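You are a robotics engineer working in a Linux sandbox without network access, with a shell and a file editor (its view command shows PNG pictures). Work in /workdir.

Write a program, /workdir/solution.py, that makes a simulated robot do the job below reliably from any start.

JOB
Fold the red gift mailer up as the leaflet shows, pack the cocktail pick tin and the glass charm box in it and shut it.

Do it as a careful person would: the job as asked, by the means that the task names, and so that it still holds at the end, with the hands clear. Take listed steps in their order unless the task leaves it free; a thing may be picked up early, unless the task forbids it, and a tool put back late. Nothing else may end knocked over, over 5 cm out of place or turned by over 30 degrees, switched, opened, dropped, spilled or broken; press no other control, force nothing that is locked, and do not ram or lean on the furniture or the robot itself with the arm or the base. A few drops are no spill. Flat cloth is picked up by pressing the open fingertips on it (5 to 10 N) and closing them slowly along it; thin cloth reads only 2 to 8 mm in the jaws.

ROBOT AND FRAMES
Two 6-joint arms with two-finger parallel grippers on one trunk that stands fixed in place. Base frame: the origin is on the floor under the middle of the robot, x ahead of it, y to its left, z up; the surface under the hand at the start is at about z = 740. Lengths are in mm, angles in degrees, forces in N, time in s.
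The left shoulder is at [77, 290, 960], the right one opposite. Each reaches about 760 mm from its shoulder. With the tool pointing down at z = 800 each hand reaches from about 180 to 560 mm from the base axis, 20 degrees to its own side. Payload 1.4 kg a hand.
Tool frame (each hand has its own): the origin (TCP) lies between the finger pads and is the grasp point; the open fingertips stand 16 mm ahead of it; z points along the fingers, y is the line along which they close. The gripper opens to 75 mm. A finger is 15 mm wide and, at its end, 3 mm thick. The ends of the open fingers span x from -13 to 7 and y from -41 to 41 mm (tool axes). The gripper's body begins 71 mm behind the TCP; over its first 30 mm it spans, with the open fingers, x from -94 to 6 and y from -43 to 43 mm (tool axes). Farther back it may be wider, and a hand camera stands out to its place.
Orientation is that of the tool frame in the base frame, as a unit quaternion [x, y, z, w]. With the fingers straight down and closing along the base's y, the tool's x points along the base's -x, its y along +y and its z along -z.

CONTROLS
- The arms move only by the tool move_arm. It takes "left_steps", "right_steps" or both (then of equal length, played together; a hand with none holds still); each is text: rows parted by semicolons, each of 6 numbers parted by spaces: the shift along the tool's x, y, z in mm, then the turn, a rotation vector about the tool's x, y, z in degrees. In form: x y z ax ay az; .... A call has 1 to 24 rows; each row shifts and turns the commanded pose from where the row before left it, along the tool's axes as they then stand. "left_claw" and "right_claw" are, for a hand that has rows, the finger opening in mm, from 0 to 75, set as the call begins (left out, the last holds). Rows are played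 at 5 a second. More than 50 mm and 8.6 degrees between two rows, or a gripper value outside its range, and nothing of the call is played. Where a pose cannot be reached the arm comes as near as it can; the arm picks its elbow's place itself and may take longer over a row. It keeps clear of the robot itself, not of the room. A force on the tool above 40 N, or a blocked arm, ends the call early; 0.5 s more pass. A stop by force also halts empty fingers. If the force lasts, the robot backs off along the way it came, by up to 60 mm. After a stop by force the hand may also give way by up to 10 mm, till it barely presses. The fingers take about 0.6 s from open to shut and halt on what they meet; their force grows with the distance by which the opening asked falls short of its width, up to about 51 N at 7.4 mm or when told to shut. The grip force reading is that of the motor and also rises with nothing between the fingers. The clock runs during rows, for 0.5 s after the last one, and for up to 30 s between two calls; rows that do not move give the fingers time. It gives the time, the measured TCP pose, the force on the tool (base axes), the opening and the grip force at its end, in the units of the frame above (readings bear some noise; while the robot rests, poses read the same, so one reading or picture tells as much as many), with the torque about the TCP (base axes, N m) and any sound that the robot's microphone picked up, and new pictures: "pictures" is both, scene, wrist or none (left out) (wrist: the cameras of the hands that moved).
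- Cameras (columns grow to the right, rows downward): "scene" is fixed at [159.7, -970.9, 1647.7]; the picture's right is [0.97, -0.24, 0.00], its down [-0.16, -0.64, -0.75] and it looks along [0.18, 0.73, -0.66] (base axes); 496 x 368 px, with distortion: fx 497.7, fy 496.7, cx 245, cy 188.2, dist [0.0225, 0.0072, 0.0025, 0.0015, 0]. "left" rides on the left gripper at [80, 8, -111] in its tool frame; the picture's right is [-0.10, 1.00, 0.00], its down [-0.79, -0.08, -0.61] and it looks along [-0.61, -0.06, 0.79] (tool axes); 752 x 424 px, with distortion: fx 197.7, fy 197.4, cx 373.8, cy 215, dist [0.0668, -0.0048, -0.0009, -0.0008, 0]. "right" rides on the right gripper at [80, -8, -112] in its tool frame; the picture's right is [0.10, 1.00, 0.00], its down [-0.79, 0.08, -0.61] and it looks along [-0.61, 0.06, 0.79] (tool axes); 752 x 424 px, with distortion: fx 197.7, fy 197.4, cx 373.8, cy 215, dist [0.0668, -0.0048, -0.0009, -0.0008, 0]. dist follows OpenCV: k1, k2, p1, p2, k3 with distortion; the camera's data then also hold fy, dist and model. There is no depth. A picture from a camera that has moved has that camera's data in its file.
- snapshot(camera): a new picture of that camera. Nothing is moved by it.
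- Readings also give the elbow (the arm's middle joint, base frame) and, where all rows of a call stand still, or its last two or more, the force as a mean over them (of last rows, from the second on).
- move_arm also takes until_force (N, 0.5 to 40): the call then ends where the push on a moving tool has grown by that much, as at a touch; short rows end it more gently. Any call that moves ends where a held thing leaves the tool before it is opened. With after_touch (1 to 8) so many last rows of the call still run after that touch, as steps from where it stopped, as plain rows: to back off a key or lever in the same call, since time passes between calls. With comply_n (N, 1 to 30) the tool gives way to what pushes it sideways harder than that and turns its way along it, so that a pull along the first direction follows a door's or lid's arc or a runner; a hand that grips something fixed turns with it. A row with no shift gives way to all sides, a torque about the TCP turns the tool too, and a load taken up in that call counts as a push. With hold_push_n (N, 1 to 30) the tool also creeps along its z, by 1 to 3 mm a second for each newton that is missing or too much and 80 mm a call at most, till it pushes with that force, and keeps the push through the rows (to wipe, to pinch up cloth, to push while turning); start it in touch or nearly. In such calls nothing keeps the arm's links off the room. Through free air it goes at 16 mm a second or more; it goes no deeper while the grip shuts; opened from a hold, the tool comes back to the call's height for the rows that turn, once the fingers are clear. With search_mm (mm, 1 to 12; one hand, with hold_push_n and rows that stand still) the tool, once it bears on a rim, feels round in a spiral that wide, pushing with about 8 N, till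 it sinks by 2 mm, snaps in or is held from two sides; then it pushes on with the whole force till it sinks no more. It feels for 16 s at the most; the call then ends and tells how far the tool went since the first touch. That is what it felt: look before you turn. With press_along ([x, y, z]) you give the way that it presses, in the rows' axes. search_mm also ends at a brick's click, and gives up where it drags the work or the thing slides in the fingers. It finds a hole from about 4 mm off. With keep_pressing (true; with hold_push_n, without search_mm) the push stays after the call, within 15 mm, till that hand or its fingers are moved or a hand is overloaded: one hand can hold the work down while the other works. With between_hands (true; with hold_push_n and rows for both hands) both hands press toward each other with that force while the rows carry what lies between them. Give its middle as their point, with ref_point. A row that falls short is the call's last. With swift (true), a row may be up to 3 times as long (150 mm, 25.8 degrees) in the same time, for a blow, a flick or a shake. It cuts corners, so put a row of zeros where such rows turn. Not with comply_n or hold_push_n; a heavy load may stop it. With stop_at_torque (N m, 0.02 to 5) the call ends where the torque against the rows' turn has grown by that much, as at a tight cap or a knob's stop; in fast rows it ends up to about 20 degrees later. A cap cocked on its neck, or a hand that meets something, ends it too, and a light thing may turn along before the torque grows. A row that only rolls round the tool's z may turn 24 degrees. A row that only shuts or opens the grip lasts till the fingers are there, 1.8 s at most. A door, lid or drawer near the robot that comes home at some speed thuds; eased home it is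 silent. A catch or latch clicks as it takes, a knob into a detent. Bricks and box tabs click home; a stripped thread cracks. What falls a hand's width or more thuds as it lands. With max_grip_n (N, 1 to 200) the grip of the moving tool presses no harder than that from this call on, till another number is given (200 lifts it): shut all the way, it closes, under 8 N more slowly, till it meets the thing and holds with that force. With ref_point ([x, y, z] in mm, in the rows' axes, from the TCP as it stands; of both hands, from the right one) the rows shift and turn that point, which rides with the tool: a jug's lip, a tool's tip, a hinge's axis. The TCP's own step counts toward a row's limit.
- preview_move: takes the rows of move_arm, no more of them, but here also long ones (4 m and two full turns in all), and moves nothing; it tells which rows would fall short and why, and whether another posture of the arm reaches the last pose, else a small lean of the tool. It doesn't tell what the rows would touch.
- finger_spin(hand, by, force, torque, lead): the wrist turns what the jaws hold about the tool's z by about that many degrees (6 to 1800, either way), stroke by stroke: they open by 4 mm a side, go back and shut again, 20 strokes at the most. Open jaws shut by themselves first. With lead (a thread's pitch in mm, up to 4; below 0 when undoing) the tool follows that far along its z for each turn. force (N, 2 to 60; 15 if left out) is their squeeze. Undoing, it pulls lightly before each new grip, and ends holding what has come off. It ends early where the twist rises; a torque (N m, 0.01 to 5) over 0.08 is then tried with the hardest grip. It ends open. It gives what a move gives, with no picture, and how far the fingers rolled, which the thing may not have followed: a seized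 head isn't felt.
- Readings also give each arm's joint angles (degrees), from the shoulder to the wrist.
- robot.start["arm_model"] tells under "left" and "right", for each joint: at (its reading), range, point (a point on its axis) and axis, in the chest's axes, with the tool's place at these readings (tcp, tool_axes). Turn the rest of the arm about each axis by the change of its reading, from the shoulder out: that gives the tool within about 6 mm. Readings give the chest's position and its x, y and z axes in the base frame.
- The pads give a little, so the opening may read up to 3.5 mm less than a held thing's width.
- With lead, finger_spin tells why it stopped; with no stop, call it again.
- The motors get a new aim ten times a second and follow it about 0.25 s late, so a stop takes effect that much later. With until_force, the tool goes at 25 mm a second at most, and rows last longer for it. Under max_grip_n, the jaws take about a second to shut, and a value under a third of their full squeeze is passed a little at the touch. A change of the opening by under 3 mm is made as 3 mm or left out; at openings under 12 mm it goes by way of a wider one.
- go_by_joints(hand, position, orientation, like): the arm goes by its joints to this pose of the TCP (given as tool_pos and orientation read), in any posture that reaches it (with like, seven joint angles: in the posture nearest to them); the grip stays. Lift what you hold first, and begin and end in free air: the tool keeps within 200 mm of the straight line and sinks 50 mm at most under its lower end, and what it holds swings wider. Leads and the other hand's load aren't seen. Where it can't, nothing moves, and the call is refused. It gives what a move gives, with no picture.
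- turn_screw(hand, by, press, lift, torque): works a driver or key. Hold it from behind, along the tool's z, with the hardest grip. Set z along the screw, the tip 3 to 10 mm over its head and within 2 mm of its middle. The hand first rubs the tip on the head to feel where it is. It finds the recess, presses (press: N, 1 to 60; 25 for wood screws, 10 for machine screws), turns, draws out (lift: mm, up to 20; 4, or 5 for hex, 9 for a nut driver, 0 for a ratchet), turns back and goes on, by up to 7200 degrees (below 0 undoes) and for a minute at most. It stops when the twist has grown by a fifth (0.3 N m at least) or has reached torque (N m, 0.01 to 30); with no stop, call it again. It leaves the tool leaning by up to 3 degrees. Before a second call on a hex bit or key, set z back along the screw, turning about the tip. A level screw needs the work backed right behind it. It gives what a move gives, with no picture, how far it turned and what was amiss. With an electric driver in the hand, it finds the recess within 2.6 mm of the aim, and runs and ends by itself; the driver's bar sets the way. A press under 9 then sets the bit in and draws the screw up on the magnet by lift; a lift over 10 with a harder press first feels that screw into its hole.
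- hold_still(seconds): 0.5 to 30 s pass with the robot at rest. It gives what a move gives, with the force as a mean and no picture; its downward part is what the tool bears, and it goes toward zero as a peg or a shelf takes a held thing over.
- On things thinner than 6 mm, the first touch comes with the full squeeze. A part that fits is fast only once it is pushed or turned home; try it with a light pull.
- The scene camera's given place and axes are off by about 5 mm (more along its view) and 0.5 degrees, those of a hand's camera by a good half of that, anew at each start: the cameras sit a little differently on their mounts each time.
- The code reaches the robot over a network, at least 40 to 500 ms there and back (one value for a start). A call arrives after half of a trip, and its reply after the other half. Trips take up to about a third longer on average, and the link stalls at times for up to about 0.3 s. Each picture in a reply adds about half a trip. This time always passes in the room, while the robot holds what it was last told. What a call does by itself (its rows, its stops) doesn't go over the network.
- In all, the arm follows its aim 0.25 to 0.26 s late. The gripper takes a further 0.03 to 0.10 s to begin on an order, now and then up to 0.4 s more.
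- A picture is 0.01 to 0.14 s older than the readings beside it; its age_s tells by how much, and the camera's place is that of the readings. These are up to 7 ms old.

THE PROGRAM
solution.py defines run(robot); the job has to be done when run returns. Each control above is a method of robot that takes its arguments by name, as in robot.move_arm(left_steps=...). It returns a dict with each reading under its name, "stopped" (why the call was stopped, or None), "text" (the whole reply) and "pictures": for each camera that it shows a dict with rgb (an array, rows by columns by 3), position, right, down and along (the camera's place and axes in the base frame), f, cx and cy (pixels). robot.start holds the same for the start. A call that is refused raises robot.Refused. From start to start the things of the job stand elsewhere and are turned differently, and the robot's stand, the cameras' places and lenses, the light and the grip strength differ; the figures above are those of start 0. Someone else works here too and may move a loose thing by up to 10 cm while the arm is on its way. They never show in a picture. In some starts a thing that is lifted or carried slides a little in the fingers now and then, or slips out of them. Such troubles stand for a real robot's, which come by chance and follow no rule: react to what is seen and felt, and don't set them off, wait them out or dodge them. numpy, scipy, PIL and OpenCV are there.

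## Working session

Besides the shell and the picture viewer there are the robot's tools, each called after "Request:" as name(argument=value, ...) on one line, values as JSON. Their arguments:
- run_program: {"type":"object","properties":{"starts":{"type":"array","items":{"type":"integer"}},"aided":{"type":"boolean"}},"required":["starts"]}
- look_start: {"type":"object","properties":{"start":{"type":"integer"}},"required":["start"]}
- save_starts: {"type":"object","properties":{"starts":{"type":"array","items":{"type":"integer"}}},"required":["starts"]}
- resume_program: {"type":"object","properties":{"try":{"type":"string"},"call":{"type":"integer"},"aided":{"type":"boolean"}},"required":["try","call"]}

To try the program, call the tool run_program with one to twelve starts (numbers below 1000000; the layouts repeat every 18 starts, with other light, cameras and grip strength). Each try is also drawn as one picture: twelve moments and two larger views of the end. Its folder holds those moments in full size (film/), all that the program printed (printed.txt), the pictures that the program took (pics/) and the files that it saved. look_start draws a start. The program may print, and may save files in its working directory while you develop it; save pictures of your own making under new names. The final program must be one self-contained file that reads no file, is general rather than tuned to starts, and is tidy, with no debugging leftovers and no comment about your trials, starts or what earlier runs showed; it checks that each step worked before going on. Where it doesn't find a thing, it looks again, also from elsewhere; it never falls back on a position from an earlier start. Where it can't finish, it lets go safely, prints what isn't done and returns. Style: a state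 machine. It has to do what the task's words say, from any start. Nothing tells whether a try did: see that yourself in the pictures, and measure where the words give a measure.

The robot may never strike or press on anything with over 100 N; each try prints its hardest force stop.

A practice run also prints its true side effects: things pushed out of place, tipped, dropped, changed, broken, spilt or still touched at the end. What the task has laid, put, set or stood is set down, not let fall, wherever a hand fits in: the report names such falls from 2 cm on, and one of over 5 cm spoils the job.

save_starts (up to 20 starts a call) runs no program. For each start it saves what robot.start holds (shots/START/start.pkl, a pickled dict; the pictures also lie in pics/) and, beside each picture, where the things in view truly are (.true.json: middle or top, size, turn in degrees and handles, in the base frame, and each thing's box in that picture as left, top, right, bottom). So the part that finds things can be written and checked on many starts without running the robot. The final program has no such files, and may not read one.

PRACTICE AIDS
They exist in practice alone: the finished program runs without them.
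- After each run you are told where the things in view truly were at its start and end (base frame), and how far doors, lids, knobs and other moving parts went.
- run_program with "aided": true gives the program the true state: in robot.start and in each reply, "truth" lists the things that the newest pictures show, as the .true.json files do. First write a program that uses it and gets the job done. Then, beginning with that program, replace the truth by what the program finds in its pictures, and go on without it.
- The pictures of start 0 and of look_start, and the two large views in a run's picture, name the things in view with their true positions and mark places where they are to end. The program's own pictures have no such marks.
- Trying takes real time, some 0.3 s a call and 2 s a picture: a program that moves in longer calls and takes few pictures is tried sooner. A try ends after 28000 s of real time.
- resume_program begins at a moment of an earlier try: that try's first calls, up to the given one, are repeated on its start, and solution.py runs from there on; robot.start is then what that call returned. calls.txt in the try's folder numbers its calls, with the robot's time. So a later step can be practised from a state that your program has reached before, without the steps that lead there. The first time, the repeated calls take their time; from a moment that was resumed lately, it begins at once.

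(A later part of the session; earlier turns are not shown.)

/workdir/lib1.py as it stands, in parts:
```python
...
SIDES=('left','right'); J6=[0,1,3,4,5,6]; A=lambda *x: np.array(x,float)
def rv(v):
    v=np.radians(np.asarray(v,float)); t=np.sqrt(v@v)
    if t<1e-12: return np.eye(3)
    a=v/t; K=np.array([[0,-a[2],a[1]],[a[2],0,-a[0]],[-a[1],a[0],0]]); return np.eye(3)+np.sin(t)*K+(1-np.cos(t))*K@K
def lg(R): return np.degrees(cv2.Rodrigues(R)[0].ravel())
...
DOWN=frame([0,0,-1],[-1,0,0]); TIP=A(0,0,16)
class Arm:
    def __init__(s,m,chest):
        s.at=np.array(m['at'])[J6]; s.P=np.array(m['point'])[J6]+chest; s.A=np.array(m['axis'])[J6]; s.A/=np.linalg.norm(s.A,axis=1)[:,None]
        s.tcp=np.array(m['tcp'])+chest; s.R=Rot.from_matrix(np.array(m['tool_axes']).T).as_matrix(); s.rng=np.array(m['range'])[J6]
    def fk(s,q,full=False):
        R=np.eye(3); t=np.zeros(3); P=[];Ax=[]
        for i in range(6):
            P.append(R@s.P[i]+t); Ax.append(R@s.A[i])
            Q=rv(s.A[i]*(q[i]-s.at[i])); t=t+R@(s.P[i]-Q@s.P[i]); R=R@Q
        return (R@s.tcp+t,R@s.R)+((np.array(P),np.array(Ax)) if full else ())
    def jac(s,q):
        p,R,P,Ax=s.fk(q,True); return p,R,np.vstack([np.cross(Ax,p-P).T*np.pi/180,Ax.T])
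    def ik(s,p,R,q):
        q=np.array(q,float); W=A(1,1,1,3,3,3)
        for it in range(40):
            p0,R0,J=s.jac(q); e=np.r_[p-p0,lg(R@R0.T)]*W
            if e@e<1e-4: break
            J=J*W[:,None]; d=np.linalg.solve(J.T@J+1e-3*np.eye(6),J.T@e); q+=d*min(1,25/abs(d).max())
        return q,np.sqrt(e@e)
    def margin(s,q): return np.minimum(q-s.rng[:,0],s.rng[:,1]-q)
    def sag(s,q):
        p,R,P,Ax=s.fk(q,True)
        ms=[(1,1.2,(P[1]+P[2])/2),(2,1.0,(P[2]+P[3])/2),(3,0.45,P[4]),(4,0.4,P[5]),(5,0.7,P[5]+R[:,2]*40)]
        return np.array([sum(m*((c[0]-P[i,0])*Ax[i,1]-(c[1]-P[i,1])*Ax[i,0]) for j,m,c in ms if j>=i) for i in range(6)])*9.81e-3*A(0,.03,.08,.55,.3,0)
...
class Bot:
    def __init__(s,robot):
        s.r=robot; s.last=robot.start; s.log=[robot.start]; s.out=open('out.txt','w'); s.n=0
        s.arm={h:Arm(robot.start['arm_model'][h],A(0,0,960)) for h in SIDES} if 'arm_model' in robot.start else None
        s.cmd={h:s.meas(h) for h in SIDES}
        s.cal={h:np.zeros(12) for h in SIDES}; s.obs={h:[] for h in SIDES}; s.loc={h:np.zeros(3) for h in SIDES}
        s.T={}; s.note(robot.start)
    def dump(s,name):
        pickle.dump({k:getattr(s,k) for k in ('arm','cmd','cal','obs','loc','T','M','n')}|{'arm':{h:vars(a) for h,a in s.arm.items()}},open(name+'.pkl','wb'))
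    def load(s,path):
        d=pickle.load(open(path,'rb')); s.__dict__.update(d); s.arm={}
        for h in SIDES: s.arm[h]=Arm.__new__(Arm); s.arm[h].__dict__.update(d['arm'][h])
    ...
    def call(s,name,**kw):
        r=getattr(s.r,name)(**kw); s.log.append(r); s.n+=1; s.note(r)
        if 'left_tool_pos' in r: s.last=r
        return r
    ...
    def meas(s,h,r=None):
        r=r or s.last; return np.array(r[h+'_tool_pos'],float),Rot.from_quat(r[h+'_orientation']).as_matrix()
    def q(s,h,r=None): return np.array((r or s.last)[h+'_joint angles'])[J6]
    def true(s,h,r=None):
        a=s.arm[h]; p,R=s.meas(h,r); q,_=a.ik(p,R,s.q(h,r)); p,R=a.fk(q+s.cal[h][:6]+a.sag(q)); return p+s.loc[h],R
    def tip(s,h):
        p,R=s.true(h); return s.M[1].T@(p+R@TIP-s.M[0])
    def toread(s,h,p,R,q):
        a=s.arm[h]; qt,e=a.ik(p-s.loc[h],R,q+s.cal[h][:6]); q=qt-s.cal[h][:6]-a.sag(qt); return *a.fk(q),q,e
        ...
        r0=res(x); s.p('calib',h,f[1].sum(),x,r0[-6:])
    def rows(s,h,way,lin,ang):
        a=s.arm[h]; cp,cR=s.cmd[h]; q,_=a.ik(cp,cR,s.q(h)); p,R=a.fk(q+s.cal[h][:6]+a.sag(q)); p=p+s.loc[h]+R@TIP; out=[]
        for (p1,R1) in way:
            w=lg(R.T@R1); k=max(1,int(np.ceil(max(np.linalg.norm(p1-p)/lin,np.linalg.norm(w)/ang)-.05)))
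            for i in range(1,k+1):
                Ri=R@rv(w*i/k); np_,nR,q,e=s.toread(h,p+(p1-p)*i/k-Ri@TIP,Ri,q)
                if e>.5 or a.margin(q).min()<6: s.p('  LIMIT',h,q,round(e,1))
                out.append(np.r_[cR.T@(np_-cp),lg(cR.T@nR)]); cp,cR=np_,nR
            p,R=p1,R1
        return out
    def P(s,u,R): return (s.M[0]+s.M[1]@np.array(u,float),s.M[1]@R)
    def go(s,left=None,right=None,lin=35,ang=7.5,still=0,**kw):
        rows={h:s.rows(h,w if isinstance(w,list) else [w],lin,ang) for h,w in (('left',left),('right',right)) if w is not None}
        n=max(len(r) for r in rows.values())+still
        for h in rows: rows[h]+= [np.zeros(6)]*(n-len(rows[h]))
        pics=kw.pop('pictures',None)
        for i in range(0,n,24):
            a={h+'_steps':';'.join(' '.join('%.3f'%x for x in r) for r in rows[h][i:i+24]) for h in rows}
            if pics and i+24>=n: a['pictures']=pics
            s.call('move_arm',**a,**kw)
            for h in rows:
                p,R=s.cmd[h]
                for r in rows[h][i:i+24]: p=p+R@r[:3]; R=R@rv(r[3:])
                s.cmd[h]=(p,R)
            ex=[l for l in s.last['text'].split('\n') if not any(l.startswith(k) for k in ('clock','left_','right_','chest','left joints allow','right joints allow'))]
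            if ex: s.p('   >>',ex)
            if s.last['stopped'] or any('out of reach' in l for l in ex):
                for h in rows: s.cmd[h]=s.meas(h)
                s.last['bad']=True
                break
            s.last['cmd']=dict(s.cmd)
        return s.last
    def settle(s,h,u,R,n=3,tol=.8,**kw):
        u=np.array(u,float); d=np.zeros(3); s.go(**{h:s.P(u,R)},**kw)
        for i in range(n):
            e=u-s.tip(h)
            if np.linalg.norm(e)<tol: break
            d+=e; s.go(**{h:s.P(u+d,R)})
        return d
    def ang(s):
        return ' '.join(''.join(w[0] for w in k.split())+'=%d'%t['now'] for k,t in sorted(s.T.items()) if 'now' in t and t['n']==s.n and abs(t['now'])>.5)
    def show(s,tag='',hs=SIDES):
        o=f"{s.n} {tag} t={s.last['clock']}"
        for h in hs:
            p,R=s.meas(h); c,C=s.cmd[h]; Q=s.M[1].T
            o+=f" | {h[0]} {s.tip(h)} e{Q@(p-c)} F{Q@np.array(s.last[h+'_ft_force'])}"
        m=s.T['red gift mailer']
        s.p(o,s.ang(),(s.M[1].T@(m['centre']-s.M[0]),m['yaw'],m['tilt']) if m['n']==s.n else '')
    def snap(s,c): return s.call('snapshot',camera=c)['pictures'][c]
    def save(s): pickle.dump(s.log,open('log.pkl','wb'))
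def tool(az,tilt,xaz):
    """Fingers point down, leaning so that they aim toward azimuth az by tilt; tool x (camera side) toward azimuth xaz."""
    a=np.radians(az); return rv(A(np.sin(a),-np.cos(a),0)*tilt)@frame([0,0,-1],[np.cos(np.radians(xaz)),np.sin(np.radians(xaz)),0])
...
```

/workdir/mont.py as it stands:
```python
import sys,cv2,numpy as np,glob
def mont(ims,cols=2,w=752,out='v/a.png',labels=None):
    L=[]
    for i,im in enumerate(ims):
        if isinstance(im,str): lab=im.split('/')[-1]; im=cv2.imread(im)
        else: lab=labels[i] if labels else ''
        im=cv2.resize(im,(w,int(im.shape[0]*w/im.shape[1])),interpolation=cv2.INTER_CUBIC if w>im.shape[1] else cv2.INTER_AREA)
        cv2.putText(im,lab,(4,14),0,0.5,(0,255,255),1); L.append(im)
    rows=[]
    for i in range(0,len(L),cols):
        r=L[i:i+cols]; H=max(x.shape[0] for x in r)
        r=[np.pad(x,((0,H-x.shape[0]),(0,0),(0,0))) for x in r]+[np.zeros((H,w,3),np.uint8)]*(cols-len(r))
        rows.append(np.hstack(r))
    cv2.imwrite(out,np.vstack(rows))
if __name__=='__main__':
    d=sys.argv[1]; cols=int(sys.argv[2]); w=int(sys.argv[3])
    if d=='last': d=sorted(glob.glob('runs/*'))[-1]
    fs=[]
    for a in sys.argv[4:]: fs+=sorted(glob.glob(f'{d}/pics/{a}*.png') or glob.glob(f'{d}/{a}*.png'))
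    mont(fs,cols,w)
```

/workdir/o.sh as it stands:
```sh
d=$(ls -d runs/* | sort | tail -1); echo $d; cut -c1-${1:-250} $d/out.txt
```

```bash
cd /workdir; cat > t3.py <<'E'
from lib1 import *
L=pickle.load(open('runs/006_start10/log.pkl','rb'))
class Rb: start=L[0]
b=Bot(Rb); b.load('runs/004_start10/s0.pkl')
np.set_printoptions(precision=2)
D=[];T=[]
for r in L[1:22]:
    if 'cmd' not in r: continue
    for h in SIDES:
        a=b.arm[h]; q,_=a.ik(*b.meas(h,r),b.q(h,r)); qc,_=a.ik(*r['cmd'][h],q); p,R,J=a.jac(q)
        J[:3]*=180/np.pi/1000
        tau=-J.T@np.r_[r[h+'_ft_force'],r[h+'_moment']]
        D.append(qc-q);T.append(tau)
        if h=='right' or len(D)==9: print(h[0],qc-q,tau)
D=np.radians(D);T=np.array(T)
for j in range(6):
    k=D[:,j]@T[:,j]/(D[:,j]@D[:,j]); print(j,k,np.std(T[:,j]-k*D[:,j]),np.std(T[:,j]))
E
python3 t3.py;  python3 - <<'E'
import cv2
from mont import mont
d='runs/006_start10/pics/'
mont([d+'018_left.png',cv2.imread(d+'028_right.png')[140:260,280:470],cv2.imread(d+'033_right.png')[140:260,280:470],d+'033_scene.png'],2,700)
E
```

```text
r [ 0.43  0.71 -0.44 -0.29  0.03  0.43] [-0.06 -0.26 -0.26 -0.11  0.    0.02]
r [ 0.23 -0.97  0.59 -0.65  0.12 -0.21] [ 0.22  0.61  1.93  1.29 -0.13  0.09]
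r [ 0.09 -1.23  0.73 -0.54  0.11 -0.47] [ 0.09  0.17  1.14  0.81 -0.04  0.07]
r [ 0.12 -0.99  0.29 -0.24  0.23 -0.44] [ 0.21  0.05  0.99  0.78 -0.09  0.12]
l [-0.    2.41  0.85 -2.33 -0.23 -0.29] [ 0.57  3.12  1.7  -0.05  0.11 -0.08]
r [ 0.29  0.47 -0.62 -0.16  0.52  0.48] [ 0.15  0.32 -0.21 -0.39 -0.1   0.06]
r [ 0.14  0.48 -0.82  0.35  0.44  0.34] [ 0.16 -0.18 -0.31 -0.15 -0.02  0.05]
r [ 0.06  0.24 -0.57  0.34  0.44  0.25] [ 0.02 -0.17 -0.31 -0.17  0.06 -0.01]
r [-0.03 -0.01 -0.31  0.32  0.44  0.16] [ 0.29 -0.22 -0.55 -0.31 -0.13 -0.01]
r [ 0.05  1.14  0.03 -0.79  0.49  0.25] [-0.1   1.15 -0.02 -0.56  0.01 -0.09]
r [-1.03  1.34 -0.81 -1.6   1.18 -0.86] [-0.61  0.09 -2.22 -1.79  0.3  -0.33]
r [-1.15  1.28 -0.87 -2.51  2.26 -1.1 ] [-1.03  0.12 -1.87 -1.55  0.49 -0.3 ]
r [-1.51  1.11 -0.78 -4.04  3.49 -1.62] [-1.78  0.62 -2.04 -1.98  0.87 -0.47]
r [-1.25  0.12 -0.28 -3.3   3.47 -1.36] [-1.16  0.67 -0.17 -0.53  0.64 -0.2 ]
r [-0.7  -0.76 -0.32 -2.59  2.91 -0.97] [-0.94 -0.26 -0.44 -0.26  0.67 -0.17]
r [-0.4  -1.23 -1.11 -0.83  1.45 -0.52] [-0.04 -0.64 -0.56 -0.17  0.23 -0.1 ]
r [ 0.05 -0.95 -0.3   0.34  0.96  0.22] [-0.18 -0.48  0.06  0.32  0.21  0.01]
r [-0.49 -0.97 -1.14  1.16  0.94 -0.32] [-0.17 -0.69 -0.43  0.02  0.23 -0.05]
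r [-0.44 -0.79 -0.62  0.79  0.91 -0.27] [ 0.04 -0.66 -0.55 -0.07  0.16 -0.06]
r [-0.43  0.55 -0.77  0.6   0.84 -0.25] [ 0.08 -0.51 -1.01 -0.55  0.1  -0.14]
r [-0.24  0.83 -0.75  0.52  0.88 -0.05] [-0.1  -0.41 -1.33 -0.88  0.15 -0.16]
r [-0.42  0.95 -0.81  0.53  0.68 -0.22] [ 0.05 -0.16 -1.04 -0.78  0.04 -0.12]
0 45.85294234799077 0.27366959628257936 0.45641836596233215
1 58.574939086686214 0.840696260972862 1.5386095035767755
2 75.99414141188834 0.4803629965996817 1.1309256626324866
3 12.272706431640099 0.6064723246249907 0.6247282776596289
4 11.170024414559272 0.16179829225303466 0.20724772568126376
5 12.986969255312637 0.07571530340612499 0.11782182462286393
```

View /workdir/v/a.png

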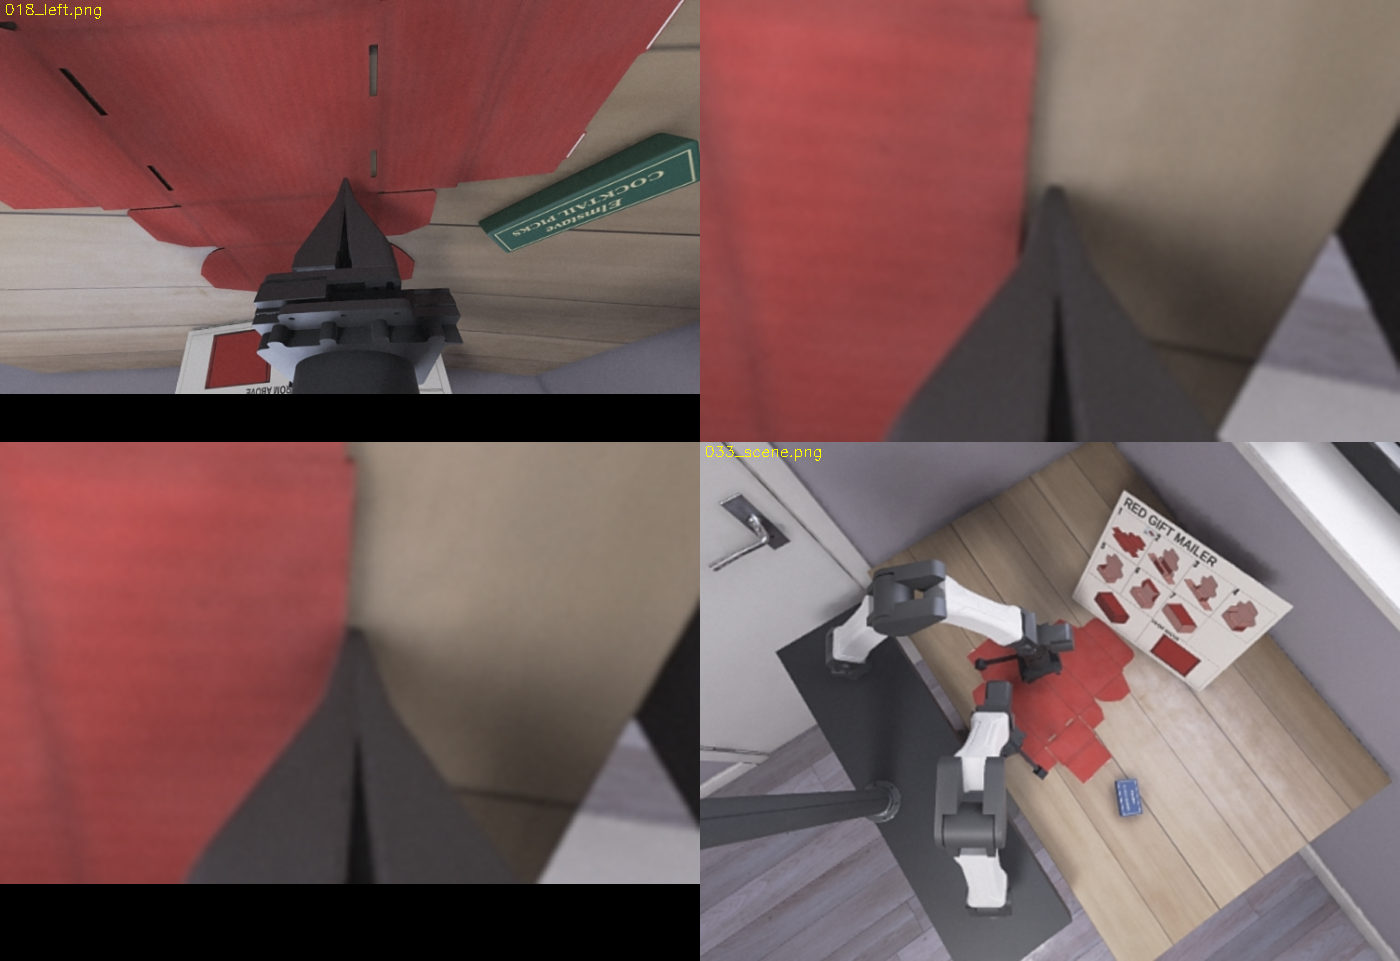

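```bash
cd /workdir; python3 - <<'E'
s=open('lib1.py').read()
i=s.index('    def rows(s,h,way'); j=s.index('    def go(s,')
s=s[:i]+'''    def rows(s,h,way,lin,ang):
        a=s.arm[h]; cp,cR=s.cmd[h]; out=[]
        if s.aim.get(h) is None:
            p,R=s.true(h); s.aim[h]=(p+R@TIP,R,np.zeros(3))
        p,R,F=s.aim[h]; q=s.q(h); qp=s.toread(h,p-R@TIP,R,q)[2]
        for w_ in way:
            p1,R1=w_[:2]; F1=w_[2] if len(w_)>2 else np.zeros(3)
            w=lg(R.T@R1); k=max(1,int(np.ceil(max(np.linalg.norm(p1-p)/lin,np.linalg.norm(w)/ang,np.linalg.norm(F1-F)/2.5)-.05)))
            for i in range(1,k+1):
                Ri=R@rv(w*i/k); pi=p+(p1-p)*i/k; _,_,q,e=s.toread(h,pi-Ri@TIP,Ri,q)
                t,Q,P,Ax=a.fk(q,True)
                tau=np.cross(Ax,t+Q@TIP-P)@(F+(F1-F)*i/k)/1000
                s.fr[h]=np.clip(s.fr[h]+(q-qp)*2,-FR,FR); qp=q
                qc=q+np.degrees(tau/KP)+s.fr[h]*s.ff+s.bias[h]; np_,nR=a.fk(qc)
                if e>.5 or a.margin(qc).min()<6: s.p('  LIMIT',h,qc,round(e,1))
                d=np.r_[cR.T@(np_-cp),lg(cR.T@nR)]; m=int(np.ceil(max(np.linalg.norm(d[:3])/49,np.linalg.norm(d[3:])/8.5,.1)))
                for _ in range(m):
                    out.append(np.r_[cR.T@(np_-cp)/(m-_),d[3:]/m]); cp=cp+cR@out[-1][:3]; cR=cR@rv(d[3:]/m)
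            p,R,F=p1,R1,F1
        s.aim[h]=(p,R,F); s.qaim[h]=q
        return out
    def P(s,u,R,F=(0,0,0),y=0):
        return (s.M[0]+s.M[1]@(np.array(u,float)-R[:,1]*y),s.M[1]@R,s.M[1]@np.array(F,float))
'''+s[j:]
s=s.replace("s.T={}; s.note","s.aim={}; s.qaim={}; s.ff=1; s.fr={h:np.zeros(6) for h in SIDES}; s.bias={h:np.zeros(6) for h in SIDES}; s.T={}; s.note")
s=s.replace("for h in rows: s.cmd[h]=s.meas(h)\n","for h in rows: s.cmd[h]=s.meas(h); s.aim[h]=None\n")
s=s.replace("s.last['cmd']=dict(s.cmd)","s.last['cmd']=dict(s.cmd); s.last['fr']=dict(s.fr); s.last['aim']=dict(s.aim)")
s=s.replace("('arm','cmd','cal','obs','loc','T','M','n')","('arm','cmd','cal','obs','loc','T','M','n','aim','qaim','fr','bias')")
s=s.replace("class Arm:","KP=A(80,80,80,10,10,10); FR=A(.4,.8,.6,.45,.45,.35)\nclass Arm:")
s=s.replace("""    def tip(s,h):
        p,R=s.true(h); return s.M[1].T@(p+R@TIP-s.M[0])""","""    def tip(s,h,y=0):
        p,R=s.true(h); return s.M[1].T@(p+R@(TIP+[0,y,0])-s.M[0])""")
i=s.index('    def settle('); j=s.index('    def ang(')
s=s[:i]+'''    def settle(s,h,u,R,n=2,tol=1,y=0,**kw):
        s.go(**{h:s.P(u,R,y=y)},**kw)
        for i in range(n):
            if np.linalg.norm(u-s.tip(h,y))<tol: break
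            q=s.arm[h].ik(*s.meas(h),s.q(h))[0]; s.bias[h]=s.bias[h]+(s.qaim[h]-q)*.8; s.go(**{h:s.P(u,R,y=y)})
    def force(s,h):
        a=s.arm[h]; q=a.ik(*s.meas(h),s.q(h))[0]; qc=a.ik(*s.cmd[h],q)[0]; t,Q,P,Ax=a.fk(q,True)
        J=np.cross(Ax,t+Q@TIP-P)/1000/KP[:,None]; w=1/FR
        return s.M[1].T@np.linalg.lstsq(J*w[:,None],np.radians(qc-q-s.bias[h])*w,rcond=None)[0]
'''+s[j:]
i=s.index('    def show('); j=s.index('    def snap(')
s=s[:i]+'''    def show(s,tag='',hs=SIDES,y=0):
        o=f"{s.n} {tag}"
        for h in hs:
            p,R=s.true(h); Q=s.M[1].T
            o+=f" | {h[0]} {s.tip(h,y)}"+(f" e{Q@(p+R@TIP-s.aim[h][0])}" if s.aim.get(h) else '')+f" F{s.force(h)}"
        m=s.T['red gift mailer']; d=s.M[1].T@(m['centre']-s.M[0])
        s.p(o,'|',s.ang(),'M(%d %d %d %d %d)'%(*d.round(),m['yaw'],m['tilt']) if m['n']==s.n else '')
'''+s[j:]
open('lib1.py','w').write(s)
E
cat > e5.py <<'E'
def run(robot):
    b=Bot(robot); b.load('/workdir/runs/004_start10/s0.pkl')
    RL=tool(0,15,180)
    b.go(left=b.P([-40,-10,20],RL),right=b.P([200,-80,60],tool(180,40,-90)),left_claw=75,right_claw=30)
    b.go(left=b.P([-40,-10,3],RL,[0,0,-10]),lin=10,still=1); b.show('hold')
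    R=tool(180,40,-90); y=16*np.sign(R[0,1])
    def scoop(u0,v,hinge,angs,F=3):
        b.settle('right',[u0+6,v,8],R,y=y); b.show('above',['right'],y)
        b.go(right=b.P([u0+6,v,1],R,[0,0,-1.5],y),lin=5); b.show('down',['right'],y)
        b.go(right=b.P([u0,v,1],R,[-F,0,-1],y),lin=3,pictures='both'); b.show('push',['right'],y)
        for z in (2,4,7):
            b.go(right=b.P([u0-1,v,z],R,[-F,0,.5],y),lin=3); b.show('lift',['right'],y)
        for a in angs:
            t=np.radians(a); r=u0-hinge-12
            b.go(right=b.P([hinge+r*np.cos(t),v,r*np.sin(t)],R,[-1,0,0],y),lin=5,**({'pictures':'both'} if a in (30,90) else {})); b.show('a%d'%a,['right'],y)
        b.go(right=b.P([u0+6,v,r],R,y=y),lin=15,pictures='both'); b.show('rel',['right'],y)
    scoop(141,-85,90,(15,30,45,60,75,90))
    b.go(right=b.P([230,0,40],R,y=y))
    scoop(223,0,93,(10,20,30,45))
    b.dump('s1');b.save()
E
cat lib1.py e5.py > solution.py
```

```text
(no output)
```

Request:
resume_program(try="runs/004_start10", call=11, aided=true)

```text
start 10: the program ran to its end; ended at 66 s after 31 calls; force stops 0; side effects: gift box is still touched; picture: runs/007_start10/film.png
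truly, at the start (base frame, mm): red gift mailer middle [364.0, 6.0, 741.0], turned -83.0 degrees; cocktail pick tin middle [413.0, 258.0, 749.0], turned -40.0 degrees; red gift mailer inside top [368.0, 6.0, 743.0], turned -83.0 degrees; glass charm box middle [423.0, -311.0, 750.0], turned -116.0 degrees; red gift mailer left wall top middle [344.0, 165.0, 741.0], turned to 0.0 degrees (shut 90.0, open 0.0); red gift mailer left inner wall middle [340.0, 199.0, 741.0], turned to 0.0 degrees (shut 90.0, open 0.0); red gift mailer right front ear middle [293.0, -119.0, 741.0], turned to -0.0 degrees (shut 90.0, open 0.0); red gift mailer left outer wall middle [349.0, 130.0, 741.0], turned to -0.0 degrees (shut 90.0, open 0.0); red gift mailer right outer wall middle [380.0, -118.0, 741.0], turned to -0.0 degrees (shut 90.0, open 0.0); red gift mailer right wall top middle [384.0, -153.0, 741.0], turned to 0.0 degrees (shut 90.0, open 0.0); red gift mailer right inner wall middle [389.0, -187.0, 741.0], turned to 0.0 degrees (shut 90.0, open 0.0); red gift mailer left back ear middle [436.0, 131.0, 741.0], turned to 0.0 degrees (shut 90.0, open 0.0); red gift mailer left front ear middle [264.0, 109.0, 741.0], turned to -0.0 degrees (shut 90.0, open 0.0); red gift mailer front wall middle [277.0, -5.0, 741.0], turned to 0.0 degrees (shut 90.0, open 0.0); red gift mailer right back ear middle [465.0, -97.0, 741.0], turned to 0.0 degrees (shut 90.0, open 0.0); red gift mailer left lid wing middle [525.0, 132.0, 741.0], turned to 0.0 degrees (shut 90.0, open 0.0)
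truly, at the end (base frame, mm): red gift mailer middle [364.0, 6.0, 741.0], turned -83.0 degrees; cocktail pick tin middle [413.0, 258.0, 749.0], turned -40.0 degrees; red gift mailer inside top [368.0, 7.0, 743.0], turned -83.0 degrees; glass charm box middle [423.0, -311.0, 750.0], turned -116.0 degrees; red gift mailer left outer wall middle [349.0, 130.0, 741.0], turned to 0.0 degrees (shut 90.0, open 0.0); red gift mailer front wall middle [277.0, -4.0, 742.0], turned to 0.0 degrees (shut 90.0, open 0.0); red gift mailer left front ear middle [264.0, 110.0, 742.0], turned to 0.0 degrees (shut 90.0, open 0.0); red gift mailer left wall top middle [345.0, 165.0, 742.0], turned to -0.0 degrees (shut 90.0, open 0.0); red gift mailer back wall middle [452.0, 17.0, 741.0], turned to -0.0 degrees (shut 90.0, open 0.0); red gift mailer left back ear middle [436.0, 131.0, 742.0], turned to 0.0 degrees (shut 90.0, open 0.0); red gift mailer left inner wall middle [341.0, 199.0, 741.0], turned to -0.0 degrees (shut 90.0, open 0.0); red gift mailer right inner wall middle [387.0, -186.0, 742.0], turned to -0.0 degrees (shut 90.0, open 0.0); red gift mailer right wall top middle [383.0, -152.0, 742.0], turned to -0.0 degrees (shut 90.0, open 0.0); red gift mailer right outer wall middle [379.0, -118.0, 742.0], turned to 0.0 degrees (shut 90.0, open 0.0); red gift mailer right front ear middle [292.0, -118.0, 742.0], turned to 0.0 degrees (shut 90.0, open 0.0); red gift mailer right back ear middle [464.0, -97.0, 742.0], turned to 0.0 degrees (shut 90.0, open 0.0)
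truly, parts that move: red gift mailer left wall top turns from 90 (shut) to 0 (open) degrees: 0 at the start, 0 to 0 on the way, -0 at the end; red gift mailer left inner wall turns from 90 (shut) to 0 (open) degrees: 0 at the start, 0 to 0 on the way, -0 at the end; red gift mailer right front ear turns from 90 (shut) to 0 (open) degrees: -0 at the start, -0 to 0.1 on the way, 0 at the end; red gift mailer left outer wall turns from 90 (shut) to 0 (open) degrees: -0 at the start, -0 to -0 on the way, 0 at the end; red gift mailer right outer wall turns from 90 (shut) to 0 (open) degrees: -0 at the start, -0 to -0 on the way, 0 at the end; red gift mailer right wall top turns from 90 (shut) to 0 (open) degrees: 0 at the start, 0 to 0 on the way, -0 at the end; red gift mailer right inner wall turns from 90 (shut) to 0 (open) degrees: 0 at the start, 0 to 0 on the way, -0 at the end; red gift mailer left back ear turns from 90 (shut) to 0 (open) degrees: 0 at the start, 0 to 0 on the way, 0 at the end
```

```bash
cd /workdir; sh o.sh; ls $(ls -d runs/* | tail -1)/pics | grep png | tr '\n' ' '
```

```text
runs/007_start10
13 hold | l [-46.  -14.6   4. ] e[-6.  -4.6  1. ] F[  1.4  -0.1 -14.7] | r [198.8 -83.7  57.8] e[-1.2 -3.7 -2.2] F[-1.5  0.1 -1.4] |  M(0 0 1 -83 0)
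16 above | r [146.7 -87.1   6.7] e[-0.3 -2.  -1.3] F[-2.2 -0.2 -2. ] |  M(0 0 1 -83 0)
17 down | r [146.3 -87.    1.3] e[-0.7 -1.9  0.2] F[-2.5 -0.  -3.8] |  M(0 0 1 -83 0)
18 push | r [142.2 -85.2   1.9] e[ 1.2 -0.2  0.9] F[-7.2 -0.3 -5.5] |  M(0 0 1 -83 0)
19 lift | r [141.4 -84.9   2.3] e[1.4 0.2 0.3] F[-6.9 -0.3 -3.8] |  M(0 0 1 -83 0)
20 lift | r [141.4 -84.6   3.3] e[ 1.3  0.4 -0.7] F[-4.8 -0.8 -1. ] |  M(0 0 1 -83 0)
21 lift | r [133.4 -86.7  11.5] e[-6.3 -1.7  4.8] F[-1.9 -0.3 -0.3] |  M(0 0 1 -83 0)
22 a15 | r [122.9 -84.5  13.8] e[-4.5  0.4  4. ] F[-1.3 -0.  -2.1] |  M(0 0 1 -83 0)
23 a30 | r [118.6 -86.2  20.8] e[-5.  -1.3  1.5] F[ 0.7 -0.4 -0. ] |  M(0 0 1 -83 0)
24 a45 | r [113.1 -85.9  28.6] e[-4.3 -1.   1.2] F[ 0.5 -0.2 -0. ] |  M(0 0 1 -83 0)
25 a60 | r [104.3 -85.1  35. ] e[-5.  -0.2  1.4] F[ 1.1 -0.2  0.4] |  M(0 0 1 -83 0)
26 a75 | r [ 95.4 -82.5  40.6] e[-4.5  2.3  3.2] F[-0.8  0.5 -1.1] |  M(0 0 1 -83 0)
27 a90 | r [ 85.2 -83.6  43.3] e[-4.6  1.2  4.6] F[-1.2  0.8 -1.5] |  M(0 0 1 -83 0)
28 rel | r [147.  -78.   42.5] e[0.1 6.7 3.6] F[ 0.6 -0.3  1. ] |  M(0 0 1 -83 0)
32 above | r [228.5  -1.6   7. ] e[-0.5 -1.6 -1. ] F[-0.3 -0.1 -1.2] |  M(0 0 1 -83 0)
33 down | r [230.2  -4.1   0.7] e[ 1.2 -4.1 -0.4] F[-1.2  0.6 -3. ] |  M(0 0 1 -83 0)
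34 push | r [225.3  -2.8   1.7] e[ 2.3 -2.8  0.6] F[-6.   0.6 -4.4] |  M(0 0 1 -83 0)
35 lift | r [225.   -1.7   2. ] e[ 3.  -1.5 -0.1] F[-5.9  0.4 -2.9] |  M(0 0 1 -83 0)
36 lift | r [213.8  -2.7   8.9] e[-8.  -2.8  5.2] F[-2.2  0.7 -0.2] |  M(0 0 1 -83 0)
37 lift | r [212.3  -2.9  12.9] e[-9.5 -2.9  6.2] F[-1.6  0.5  0.1] |  M(0 0 1 -83 0)
38 a10 | r [204.   -0.7  26.7] e[-4.9 -0.7  6.5] F[-2.   0.6 -2.3] |  M(0 0 1 -83 0)
39 a20 | r [198.7   0.8  45.4] e[-5.   0.7  5.3] F[-1.3  0.2 -1.1] |  M(0 0 1 -83 0)
40 a30 | r [190.5  -1.9  61.5] e[-4.4 -1.9  2.8] F[-1.   0.5 -0.6] |  M(0 0 1 -83 0)
41 a45 | r [172.6   0.7  88.2] e[-3.7  0.7  5. ] F[-1.5  0.8 -0.8] |  M(0 0 1 -83 0)
42 rel | r [229.9   2.5 124.3] e[1.  2.4 6.3] F[ 0.3  0.6 -0.9] |  M(0 0 1 -83 0)
026_right.png 026_scene.png 031_right.png 031_scene.png 035_right.png 035_scene.png 036_right.png 036_scene.png 042_right.png 042_scene.png 049_right.png 049_scene.png 051_right.png 051_scene.png 
```

```bash
cd /workdir; cat > e6.py <<'E'
def run(robot):
    b=Bot(robot); b.load('/workdir/runs/004_start10/s0.pkl')
    RL=tool(0,25,180)
    b.go(left=b.P([-70,-20,20],RL),right=b.P([200,-80,60],tool(180,10,-90)),left_claw=75,right_claw=30)
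    b.go(left=b.P([-70,-20,3],RL,[0,0,-10]),lin=10,still=1); b.show('hold')
    def scoop(u0,v,R,y,F,tag):
        b.go(right=b.P([u0+8,v,25],R,y=y))
        b.settle('right',[u0+6,v,6],R,y=y,n=1)
        b.go(right=[b.P([u0+6,v,1],R,[0,0,-1.5],y),b.P([u0,v,0],R,[-F,0,-1],y)],lin=3,pictures='wrist'); b.show(tag+' push',['right'],y)
        for z in (2,5,9):
            b.go(right=b.P([u0-1,v,z],R,[-F,0,.5],y),lin=2); b.show('   lift',['right'],y)
        b.go(right=b.P([u0+10,v,9],R,y=y),lin=15); b.show('   rel',['right'],y)
        if b.T['right front ear']['now']>2:
            b.go(right=[b.P([u0+10,v,35],R,y=y),b.P([u0-10,v,35],R,y=y),b.P([u0-10,v,2],R,[0,0,-4],y=y),b.P([u0-10,v,20],R,y=y)],lin=15); b.show('   flat',['right'],y)
    for t in (3,12,22,60,72):
        R=tool(180,t,-90); y=16*np.sign(R[0,1]); scoop(141,-85,R,y,3,'t%d'%t)
    b.dump('s1');b.save()
E
cat lib1.py e6.py > solution.py
```

```text
(no output)
```

Request:
resume_program(try="runs/004_start10", call=11, aided=true)

```text
start 10: the program ran to its end; ended at 76 s after 42 calls; force stops 0; side effects: gift box is still touched; charm box is still touched; picture: runs/008_start10/film.png
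truly, at the start (base frame, mm): red gift mailer middle [364.0, 6.0, 741.0], turned -83.0 degrees; cocktail pick tin middle [413.0, 258.0, 749.0], turned -40.0 degrees; red gift mailer inside top [368.0, 6.0, 743.0], turned -83.0 degrees; glass charm box middle [423.0, -311.0, 750.0], turned -116.0 degrees; red gift mailer left wall top middle [344.0, 165.0, 741.0], turned to 0.0 degrees (shut 90.0, open 0.0); red gift mailer left inner wall middle [340.0, 199.0, 741.0], turned to 0.0 degrees (shut 90.0, open 0.0); red gift mailer right front ear middle [293.0, -119.0, 741.0], turned to -0.0 degrees (shut 90.0, open 0.0); red gift mailer left outer wall middle [349.0, 130.0, 741.0], turned to -0.0 degrees (shut 90.0, open 0.0); red gift mailer right outer wall middle [380.0, -118.0, 741.0], turned to -0.0 degrees (shut 90.0, open 0.0); red gift mailer right wall top middle [384.0, -153.0, 741.0], turned to 0.0 degrees (shut 90.0, open 0.0); red gift mailer right inner wall middle [389.0, -187.0, 741.0], turned to 0.0 degrees (shut 90.0, open 0.0); red gift mailer left back ear middle [436.0, 131.0, 741.0], turned to 0.0 degrees (shut 90.0, open 0.0); red gift mailer left front ear middle [264.0, 109.0, 741.0], turned to -0.0 degrees (shut 90.0, open 0.0); red gift mailer front wall middle [277.0, -5.0, 741.0], turned to 0.0 degrees (shut 90.0, open 0.0); red gift mailer right back ear middle [465.0, -97.0, 741.0], turned to 0.0 degrees (shut 90.0, open 0.0); red gift mailer left lid wing middle [525.0, 132.0, 741.0], turned to 0.0 degrees (shut 90.0, open 0.0)
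truly, at the end (base frame, mm): red gift mailer middle [364.0, 8.0, 741.0], turned -84.0 degrees; cocktail pick tin middle [413.0, 258.0, 749.0], turned -40.0 degrees; red gift mailer inside top [368.0, 8.0, 743.0], turned -84.0 degrees; glass charm box middle [439.0, -305.0, 750.0], turned -115.0 degrees; red gift mailer right front ear middle [290.0, -115.0, 742.0], turned to -0.0 degrees (shut 90.0, open 0.0); red gift mailer left outer wall middle [351.0, 132.0, 742.0], turned to 0.0 degrees (shut 90.0, open 0.0); red gift mailer right wall top middle [381.0, -151.0, 742.0], turned to 0.0 degrees (shut 90.0, open 0.0); red gift mailer left front ear middle [266.0, 113.0, 742.0], turned to 0.0 degrees (shut 90.0, open 0.0); red gift mailer right outer wall middle [377.0, -116.0, 742.0], turned to 0.0 degrees (shut 90.0, open 0.0); red gift mailer right inner wall middle [385.0, -185.0, 742.0], turned to -0.0 degrees (shut 90.0, open 0.0); red gift mailer left wall top middle [347.0, 167.0, 742.0], turned to -0.0 degrees (shut 90.0, open 0.0); red gift mailer front wall middle [277.0, -1.0, 742.0], turned to 0.0 degrees (shut 90.0, open 0.0); red gift mailer left back ear middle [438.0, 132.0, 742.0], turned to 0.0 degrees (shut 90.0, open 0.0); red gift mailer left inner wall middle [343.0, 201.0, 742.0], turned to -0.0 degrees (shut 90.0, open 0.0); red gift mailer back wall middle [452.0, 17.0, 741.0], turned to -0.0 degrees (shut 90.0, open 0.0); red gift mailer right back ear middle [463.0, -97.0, 742.0], turned to 0.0 degrees (shut 90.0, open 0.0)
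truly, parts that move: red gift mailer left wall top turns from 90 (shut) to 0 (open) degrees: 0 at the start, 0 to 0 on the way, -0 at the end; red gift mailer left inner wall turns from 90 (shut) to 0 (open) degrees: 0 at the start, 0 to 0 on the way, -0 at the end; red gift mailer right front ear turns from 90 (shut) to 0 (open) degrees: -0 at the start, -0 to 6.7 on the way, -0 at the end; red gift mailer left outer wall turns from 90 (shut) to 0 (open) degrees: -0 at the start, -0 to -0 on the way, 0 at the end; red gift mailer right outer wall turns from 90 (shut) to 0 (open) degrees: -0 at the start, -0 to -0 on the way, 0 at the end; red gift mailer right wall top turns from 90 (shut) to 0 (open) degrees: 0 at the start, 0 to 0 on the way, 0 at the end; red gift mailer right inner wall turns from 90 (shut) to 0 (open) degrees: 0 at the start, 0 to 0 on the way, -0 at the end; red gift mailer left back ear turns from 90 (shut) to 0 (open) degrees: 0 at the start, 0 to 0 on the way, 0 at the end
```

```bash
cd /workdir; sh o.sh; ls $(ls -d runs/* | tail -1)/pics | grep png | tr '\n' ' '
```

```text
runs/008_start10
13 hold | l [-77.3 -25.8   4.3] e[-7.3 -5.8  1.3] F[  3.1   0.2 -17.2] | r [197.9 -83.2  60.1] e[-2.1 -3.2  0.1] F[-1.  -0.1 -3.2] |  M(0 0 1 -83 0)
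17 t3 push | r [141.1 -87.7   2.9] e[ 0.1 -2.6  3. ] F[-3.2  0.5 -5.5] |  M(0 0 1 -83 0)
18    lift | r [141.1 -87.5   3.5] e[ 1.1 -2.5  1.5] F[-2.9  0.3 -0.4] |  M(0 0 1 -83 0)
19    lift | r [140.8 -86.8   6.1] e[ 0.8 -1.7  1. ] F[-2.9  0.7  2. ] | rfe=2 M(0 0 1 -83 0)
20    lift | r [132.5 -83.   12.1] e[-7.5  2.   3.5] F[-1.6  0.5  1.6] | rfe=1 M(0 0 1 -83 0)
21    rel | r [153.3 -83.5   8.7] e[ 2.3  1.6 -0.2] F[ 0.4  0.2 -0.3] | rfe=1 M(0 0 1 -83 0)
25 t12 push | r [141.1 -86.3   1.8] e[ 0.1 -1.3  1.8] F[-4.3 -0.2 -4.6] | rfe=1 M(0 0 1 -83 0)
26    lift | r [141.1 -86.1   3.8] e[ 1.1 -1.1  1.8] F[-4.1 -0.1 -1.5] | rfe=2 M(0 0 1 -83 0)
27    lift | r [141.2 -85.9   5.5] e[ 1.2 -0.8  0.4] F[-3.4  0.3  1.8] | rfe=4 M(0 0 1 -83 0)
28    lift | r [141.2 -85.9   7.9] e[ 1.2 -0.9 -1.2] F[-3.2  0.4  2.6] | rfe=6 M(0 0 1 -83 0)
29    rel | r [154.1 -86.7   6.9] e[ 3.1 -1.6 -2.3] F[-0.3  0.2  1.3] |  M(0 0 1 -83 0)
33 t22 push | r [141.5 -87.9   2. ] e[ 0.5 -2.7  2.1] F[-5.9 -0.2 -7.6] |  M(0 0 1 -83 0)
34    lift | r [141.4 -87.7   2.5] e[ 1.4 -2.5  0.5] F[-4.7 -0.3 -3. ] |  M(0 0 1 -83 0)
35    lift | r [141.4 -87.3   3.9] e[ 1.4 -2.2 -1.3] F[-2.9  0.1  2.5] | rfe=0 M(0 0 1 -83 0)
36    lift | r [134.5 -88.9  10.8] e[-5.4 -3.8  2. ] F[-1.3  0.6  2.4] | rfe=0 M(0 0 1 -83 0)
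37    rel | r [147.7 -84.   11.8] e[-3.2  1.   3.1] F[1.1 0.2 0.6] | rfe=0 M(0 0 1 -83 0)
41 t60 push | r [142.6 -86.    1.4] e[ 1.7 -0.7  1.4] F[-8.9  0.9 -4.3] | rfe=0 M(0 0 1 -83 0)
42    lift | r [142.1 -87.4   2.4] e[ 2.2 -2.1  0.4] F[-8.1  0.4 -2.2] | rfe=0 M(0 0 1 -83 0)
43    lift | r [141.6 -87.6   5.6] e[ 1.6 -2.3  0.6] F[-6.5 -0.5 -1.1] | rfe=2 M(0 0 1 -83 0)
44    lift | r [141.2 -87.7   8.4] e[ 1.2 -2.3 -0.6] F[-5.6 -0.9 -0.6] | rfe=5 M(0 0 1 -83 0)
45    rel | r [151.6 -83.7   9.4] e[0.6 1.3 0.4] F[ 1.5 -0.3  0.5] | rfe=0 M(0 0 1 -83 0)
   >> ['the right forearm leant on something, up to 12 N', 'stops so far: 1', 'stopped in row 1 (right hand): the arm was blocked (forearm on something outside); the commanded pose is now the measured one']
   >> ['the right forearm leant on something, up to 13 N', 'stops so far: 1']
   >> ['the right forearm leant on something, up to 19 N', 'stops so far: 1']
49 t72 push | r [142.3 -68.2   2.9] e[ 1.4 15.8  2.9] F[-4.4 -5.2 -1.3] | rfe=0 M(-1 1 2 -83 0)
   >> ['the right forearm leant on something, up to 10 N', 'stops so far: 1']
50    lift | r [139.5 -68.9   3.9] e[-0.4 15.2  1.9] F[-2.3 -5.   0.9] |  M(-2 0 2 -84 0)
   >> ['the right forearm leant on something, up to 8 N', 'stops so far: 1']
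51    lift | r [137.6 -70.6   4.4] e[-2.2 13.5 -0.5] F[ 0.5 -6.3  2.3] |  M(-2 0 1 -84 0)
   >> ['the right forearm leant on something, up to 12 N', 'stops so far: 1']
52    lift | r [135.8 -74.3   7.1] e[-3.9 10.  -1.8] F[ 1.6 -5.4  2.7] |  M(-2 0 1 -84 0)
   >> ['the right forearm leant on something, up to 9 N', 'stops so far: 1']
53    rel | r [148.  -71.2   5.6] e[-3.2 12.6 -3.5] F[ 8.1 -3.6  4.2] |  M(-2 0 1 -84 0)
024_right.png 034_right.png 043_right.png 053_right.png 063_right.png 
```

```bash
cd /workdir; cat > e7.py <<'E'
def run(robot):
    b=Bot(robot); b.load('/workdir/runs/004_start10/s0.pkl')
    RL=tool(0,25,180)
    b.go(left=b.P([-60,-20,20],RL),right=b.P([200,-80,60],tool(180,10,-90)),left_claw=75,right_claw=30)
    b.go(left=b.P([-60,-20,3],RL,[0,0,-10]),lin=10,still=1); b.show('hold')
    def scoop(u0,v,hinge,R,y,F,angs,tag):
        b.go(right=b.P([u0+8,v,25],R,y=y))
        b.settle('right',[u0+5,v,6],R,y=y,n=1)
        b.go(right=[b.P([u0+5,v,1],R,[0,0,-1.5],y),b.P([u0,v,0],R,[-F,0,-1],y)],lin=3,pictures='wrist'); b.show(tag+' push',['right'],y)
        r=u0-hinge; way=[]
        for a in angs:
            t=np.radians(a); c,s=np.cos(t),np.sin(t); way.append(b.P([hinge+r*c,v,1+r*s],R,[-F*c-.5*s,0,-F*s+.5*c],y))
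        b.go(right=way,lin=15,pictures='wrist'); b.show('   lift',['right'],y)
        b.go(right=b.P([hinge+(r+12)*c,v,(r+12)*s],R,y=y),lin=15); b.show('   rel',['right'],y)
    def fold(v,hinge,r,R,y,a0,a1):
        way=[]
        for a in np.arange(a0,a1+1,10):
            t=np.radians(a); c,s=np.cos(t),np.sin(t); way.append(b.P([hinge+r*c,v,max(r*s,3)],R,y=y))
        b.go(right=way,lin=15); b.show('   fold',['right'],y)
        b.go(right=way[::-1],lin=15); b.show('   back',['right'],y)
    R=tool(180,12,-90); y=16*np.sign(R[0,1]); scoop(141,-85,90,R,y,5,(4,10,18,26,35,45),'ear')
    R=tool(180,50,-90)
    b.go(right=[b.P([160,-85,40],R,y=y),b.P([155,-85,4],R,y=y)],right_claw=30)
    b.go(right=b.P([155,-85,4],R,y=0),right_claw=0); b.show('under',['right'])
    fold(-85,90,40,R,0,0,60); fold(-85,90,40,R,0,0,90); fold(-85,90,40,R,0,0,120)
    b.go(right=[b.P([160,-85,40],R),b.P([230,0,40],tool(180,12,-90))],right_claw=30)
    R=tool(180,12,-90); scoop(223,0,93,R,y,5,(2,4,8,12,16,20,25,30),'side')
    b.call('hold_still',seconds=10); b.show('wait',['right'])
    b.dump('s1');b.save()
E
cat lib1.py e7.py > solution.py
```

```text
(no output)
```

Request:
resume_program(try="runs/004_start10", call=11, aided=true)

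```text
start 10: the program ran to its end; ended at 80 s after 24 calls; force stops 0; side effects: gift box is still touched; gift box front is still touched; picture: runs/009_start10/film.png
truly, at the start (base frame, mm): red gift mailer middle [364.0, 6.0, 741.0], turned -83.0 degrees; cocktail pick tin middle [413.0, 258.0, 749.0], turned -40.0 degrees; red gift mailer inside top [368.0, 6.0, 743.0], turned -83.0 degrees; glass charm box middle [423.0, -311.0, 750.0], turned -116.0 degrees; red gift mailer left wall top middle [344.0, 165.0, 741.0], turned to 0.0 degrees (shut 90.0, open 0.0); red gift mailer left inner wall middle [340.0, 199.0, 741.0], turned to 0.0 degrees (shut 90.0, open 0.0); red gift mailer right front ear middle [293.0, -119.0, 741.0], turned to -0.0 degrees (shut 90.0, open 0.0); red gift mailer left outer wall middle [349.0, 130.0, 741.0], turned to -0.0 degrees (shut 90.0, open 0.0); red gift mailer right outer wall middle [380.0, -118.0, 741.0], turned to -0.0 degrees (shut 90.0, open 0.0); red gift mailer right wall top middle [384.0, -153.0, 741.0], turned to 0.0 degrees (shut 90.0, open 0.0); red gift mailer right inner wall middle [389.0, -187.0, 741.0], turned to 0.0 degrees (shut 90.0, open 0.0); red gift mailer left back ear middle [436.0, 131.0, 741.0], turned to 0.0 degrees (shut 90.0, open 0.0); red gift mailer left front ear middle [264.0, 109.0, 741.0], turned to -0.0 degrees (shut 90.0, open 0.0); red gift mailer front wall middle [277.0, -5.0, 741.0], turned to 0.0 degrees (shut 90.0, open 0.0); red gift mailer right back ear middle [465.0, -97.0, 741.0], turned to 0.0 degrees (shut 90.0, open 0.0); red gift mailer left lid wing middle [525.0, 132.0, 741.0], turned to 0.0 degrees (shut 90.0, open 0.0)
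truly, at the end (base frame, mm): red gift mailer middle [365.0, 6.0, 741.0], turned -83.0 degrees; cocktail pick tin middle [413.0, 258.0, 749.0], turned -40.0 degrees; red gift mailer inside top [369.0, 6.0, 743.0], turned -83.0 degrees; glass charm box middle [423.0, -311.0, 750.0], turned -116.0 degrees; red gift mailer left outer wall middle [349.0, 130.0, 742.0], turned to 0.0 degrees (shut 90.0, open 0.0); red gift mailer left front ear middle [264.0, 109.0, 742.0], turned to 0.0 degrees (shut 90.0, open 0.0); red gift mailer right inner wall middle [389.0, -187.0, 742.0], turned to 0.0 degrees (shut 90.0, open 0.0); red gift mailer left wall top middle [345.0, 165.0, 742.0], turned to -0.0 degrees (shut 90.0, open 0.0); red gift mailer front wall middle [277.0, -5.0, 741.0], turned to 0.0 degrees (shut 90.0, open 0.0); red gift mailer right wall top middle [384.0, -153.0, 742.0], turned to -0.0 degrees (shut 90.0, open 0.0); red gift mailer right outer wall middle [380.0, -118.0, 742.0], turned to 0.0 degrees (shut 90.0, open 0.0); red gift mailer left back ear middle [436.0, 131.0, 742.0], turned to 0.0 degrees (shut 90.0, open 0.0); red gift mailer left inner wall middle [341.0, 199.0, 742.0], turned to -0.0 degrees (shut 90.0, open 0.0); red gift mailer back wall middle [452.0, 17.0, 741.0], turned to 0.0 degrees (shut 90.0, open 0.0); red gift mailer right back ear middle [465.0, -97.0, 742.0], turned to 0.0 degrees (shut 90.0, open 0.0); red gift mailer right front ear middle [291.0, -106.0, 764.0], turned to 62.1 degrees (shut 90.0, open 0.0)
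truly, parts that move: red gift mailer left wall top turns from 90 (shut) to 0 (open) degrees: 0 at the start, 0 to 0 on the way, -0 at the end; red gift mailer left inner wall turns from 90 (shut) to 0 (open) degrees: 0 at the start, 0 to 0 on the way, -0 at the end; red gift mailer right front ear turns from 90 (shut) to 0 (open) degrees: -0 at the start, -0 to 122.7 on the way, 62.1 at the end; red gift mailer left outer wall turns from 90 (shut) to 0 (open) degrees: -0 at the start, -0 to -0 on the way, 0 at the end; red gift mailer right outer wall turns from 90 (shut) to 0 (open) degrees: -0 at the start, -0 to -0 on the way, 0 at the end; red gift mailer right wall top turns from 90 (shut) to 0 (open) degrees: 0 at the start, 0 to 0 on the way, -0 at the end; red gift mailer right inner wall turns from 90 (shut) to 0 (open) degrees: 0 at the start, 0 to 0 on the way, 0 at the end; red gift mailer left back ear turns from 90 (shut) to 0 (open) degrees: 0 at the start, 0 to 0 on the way, 0 at the end
```

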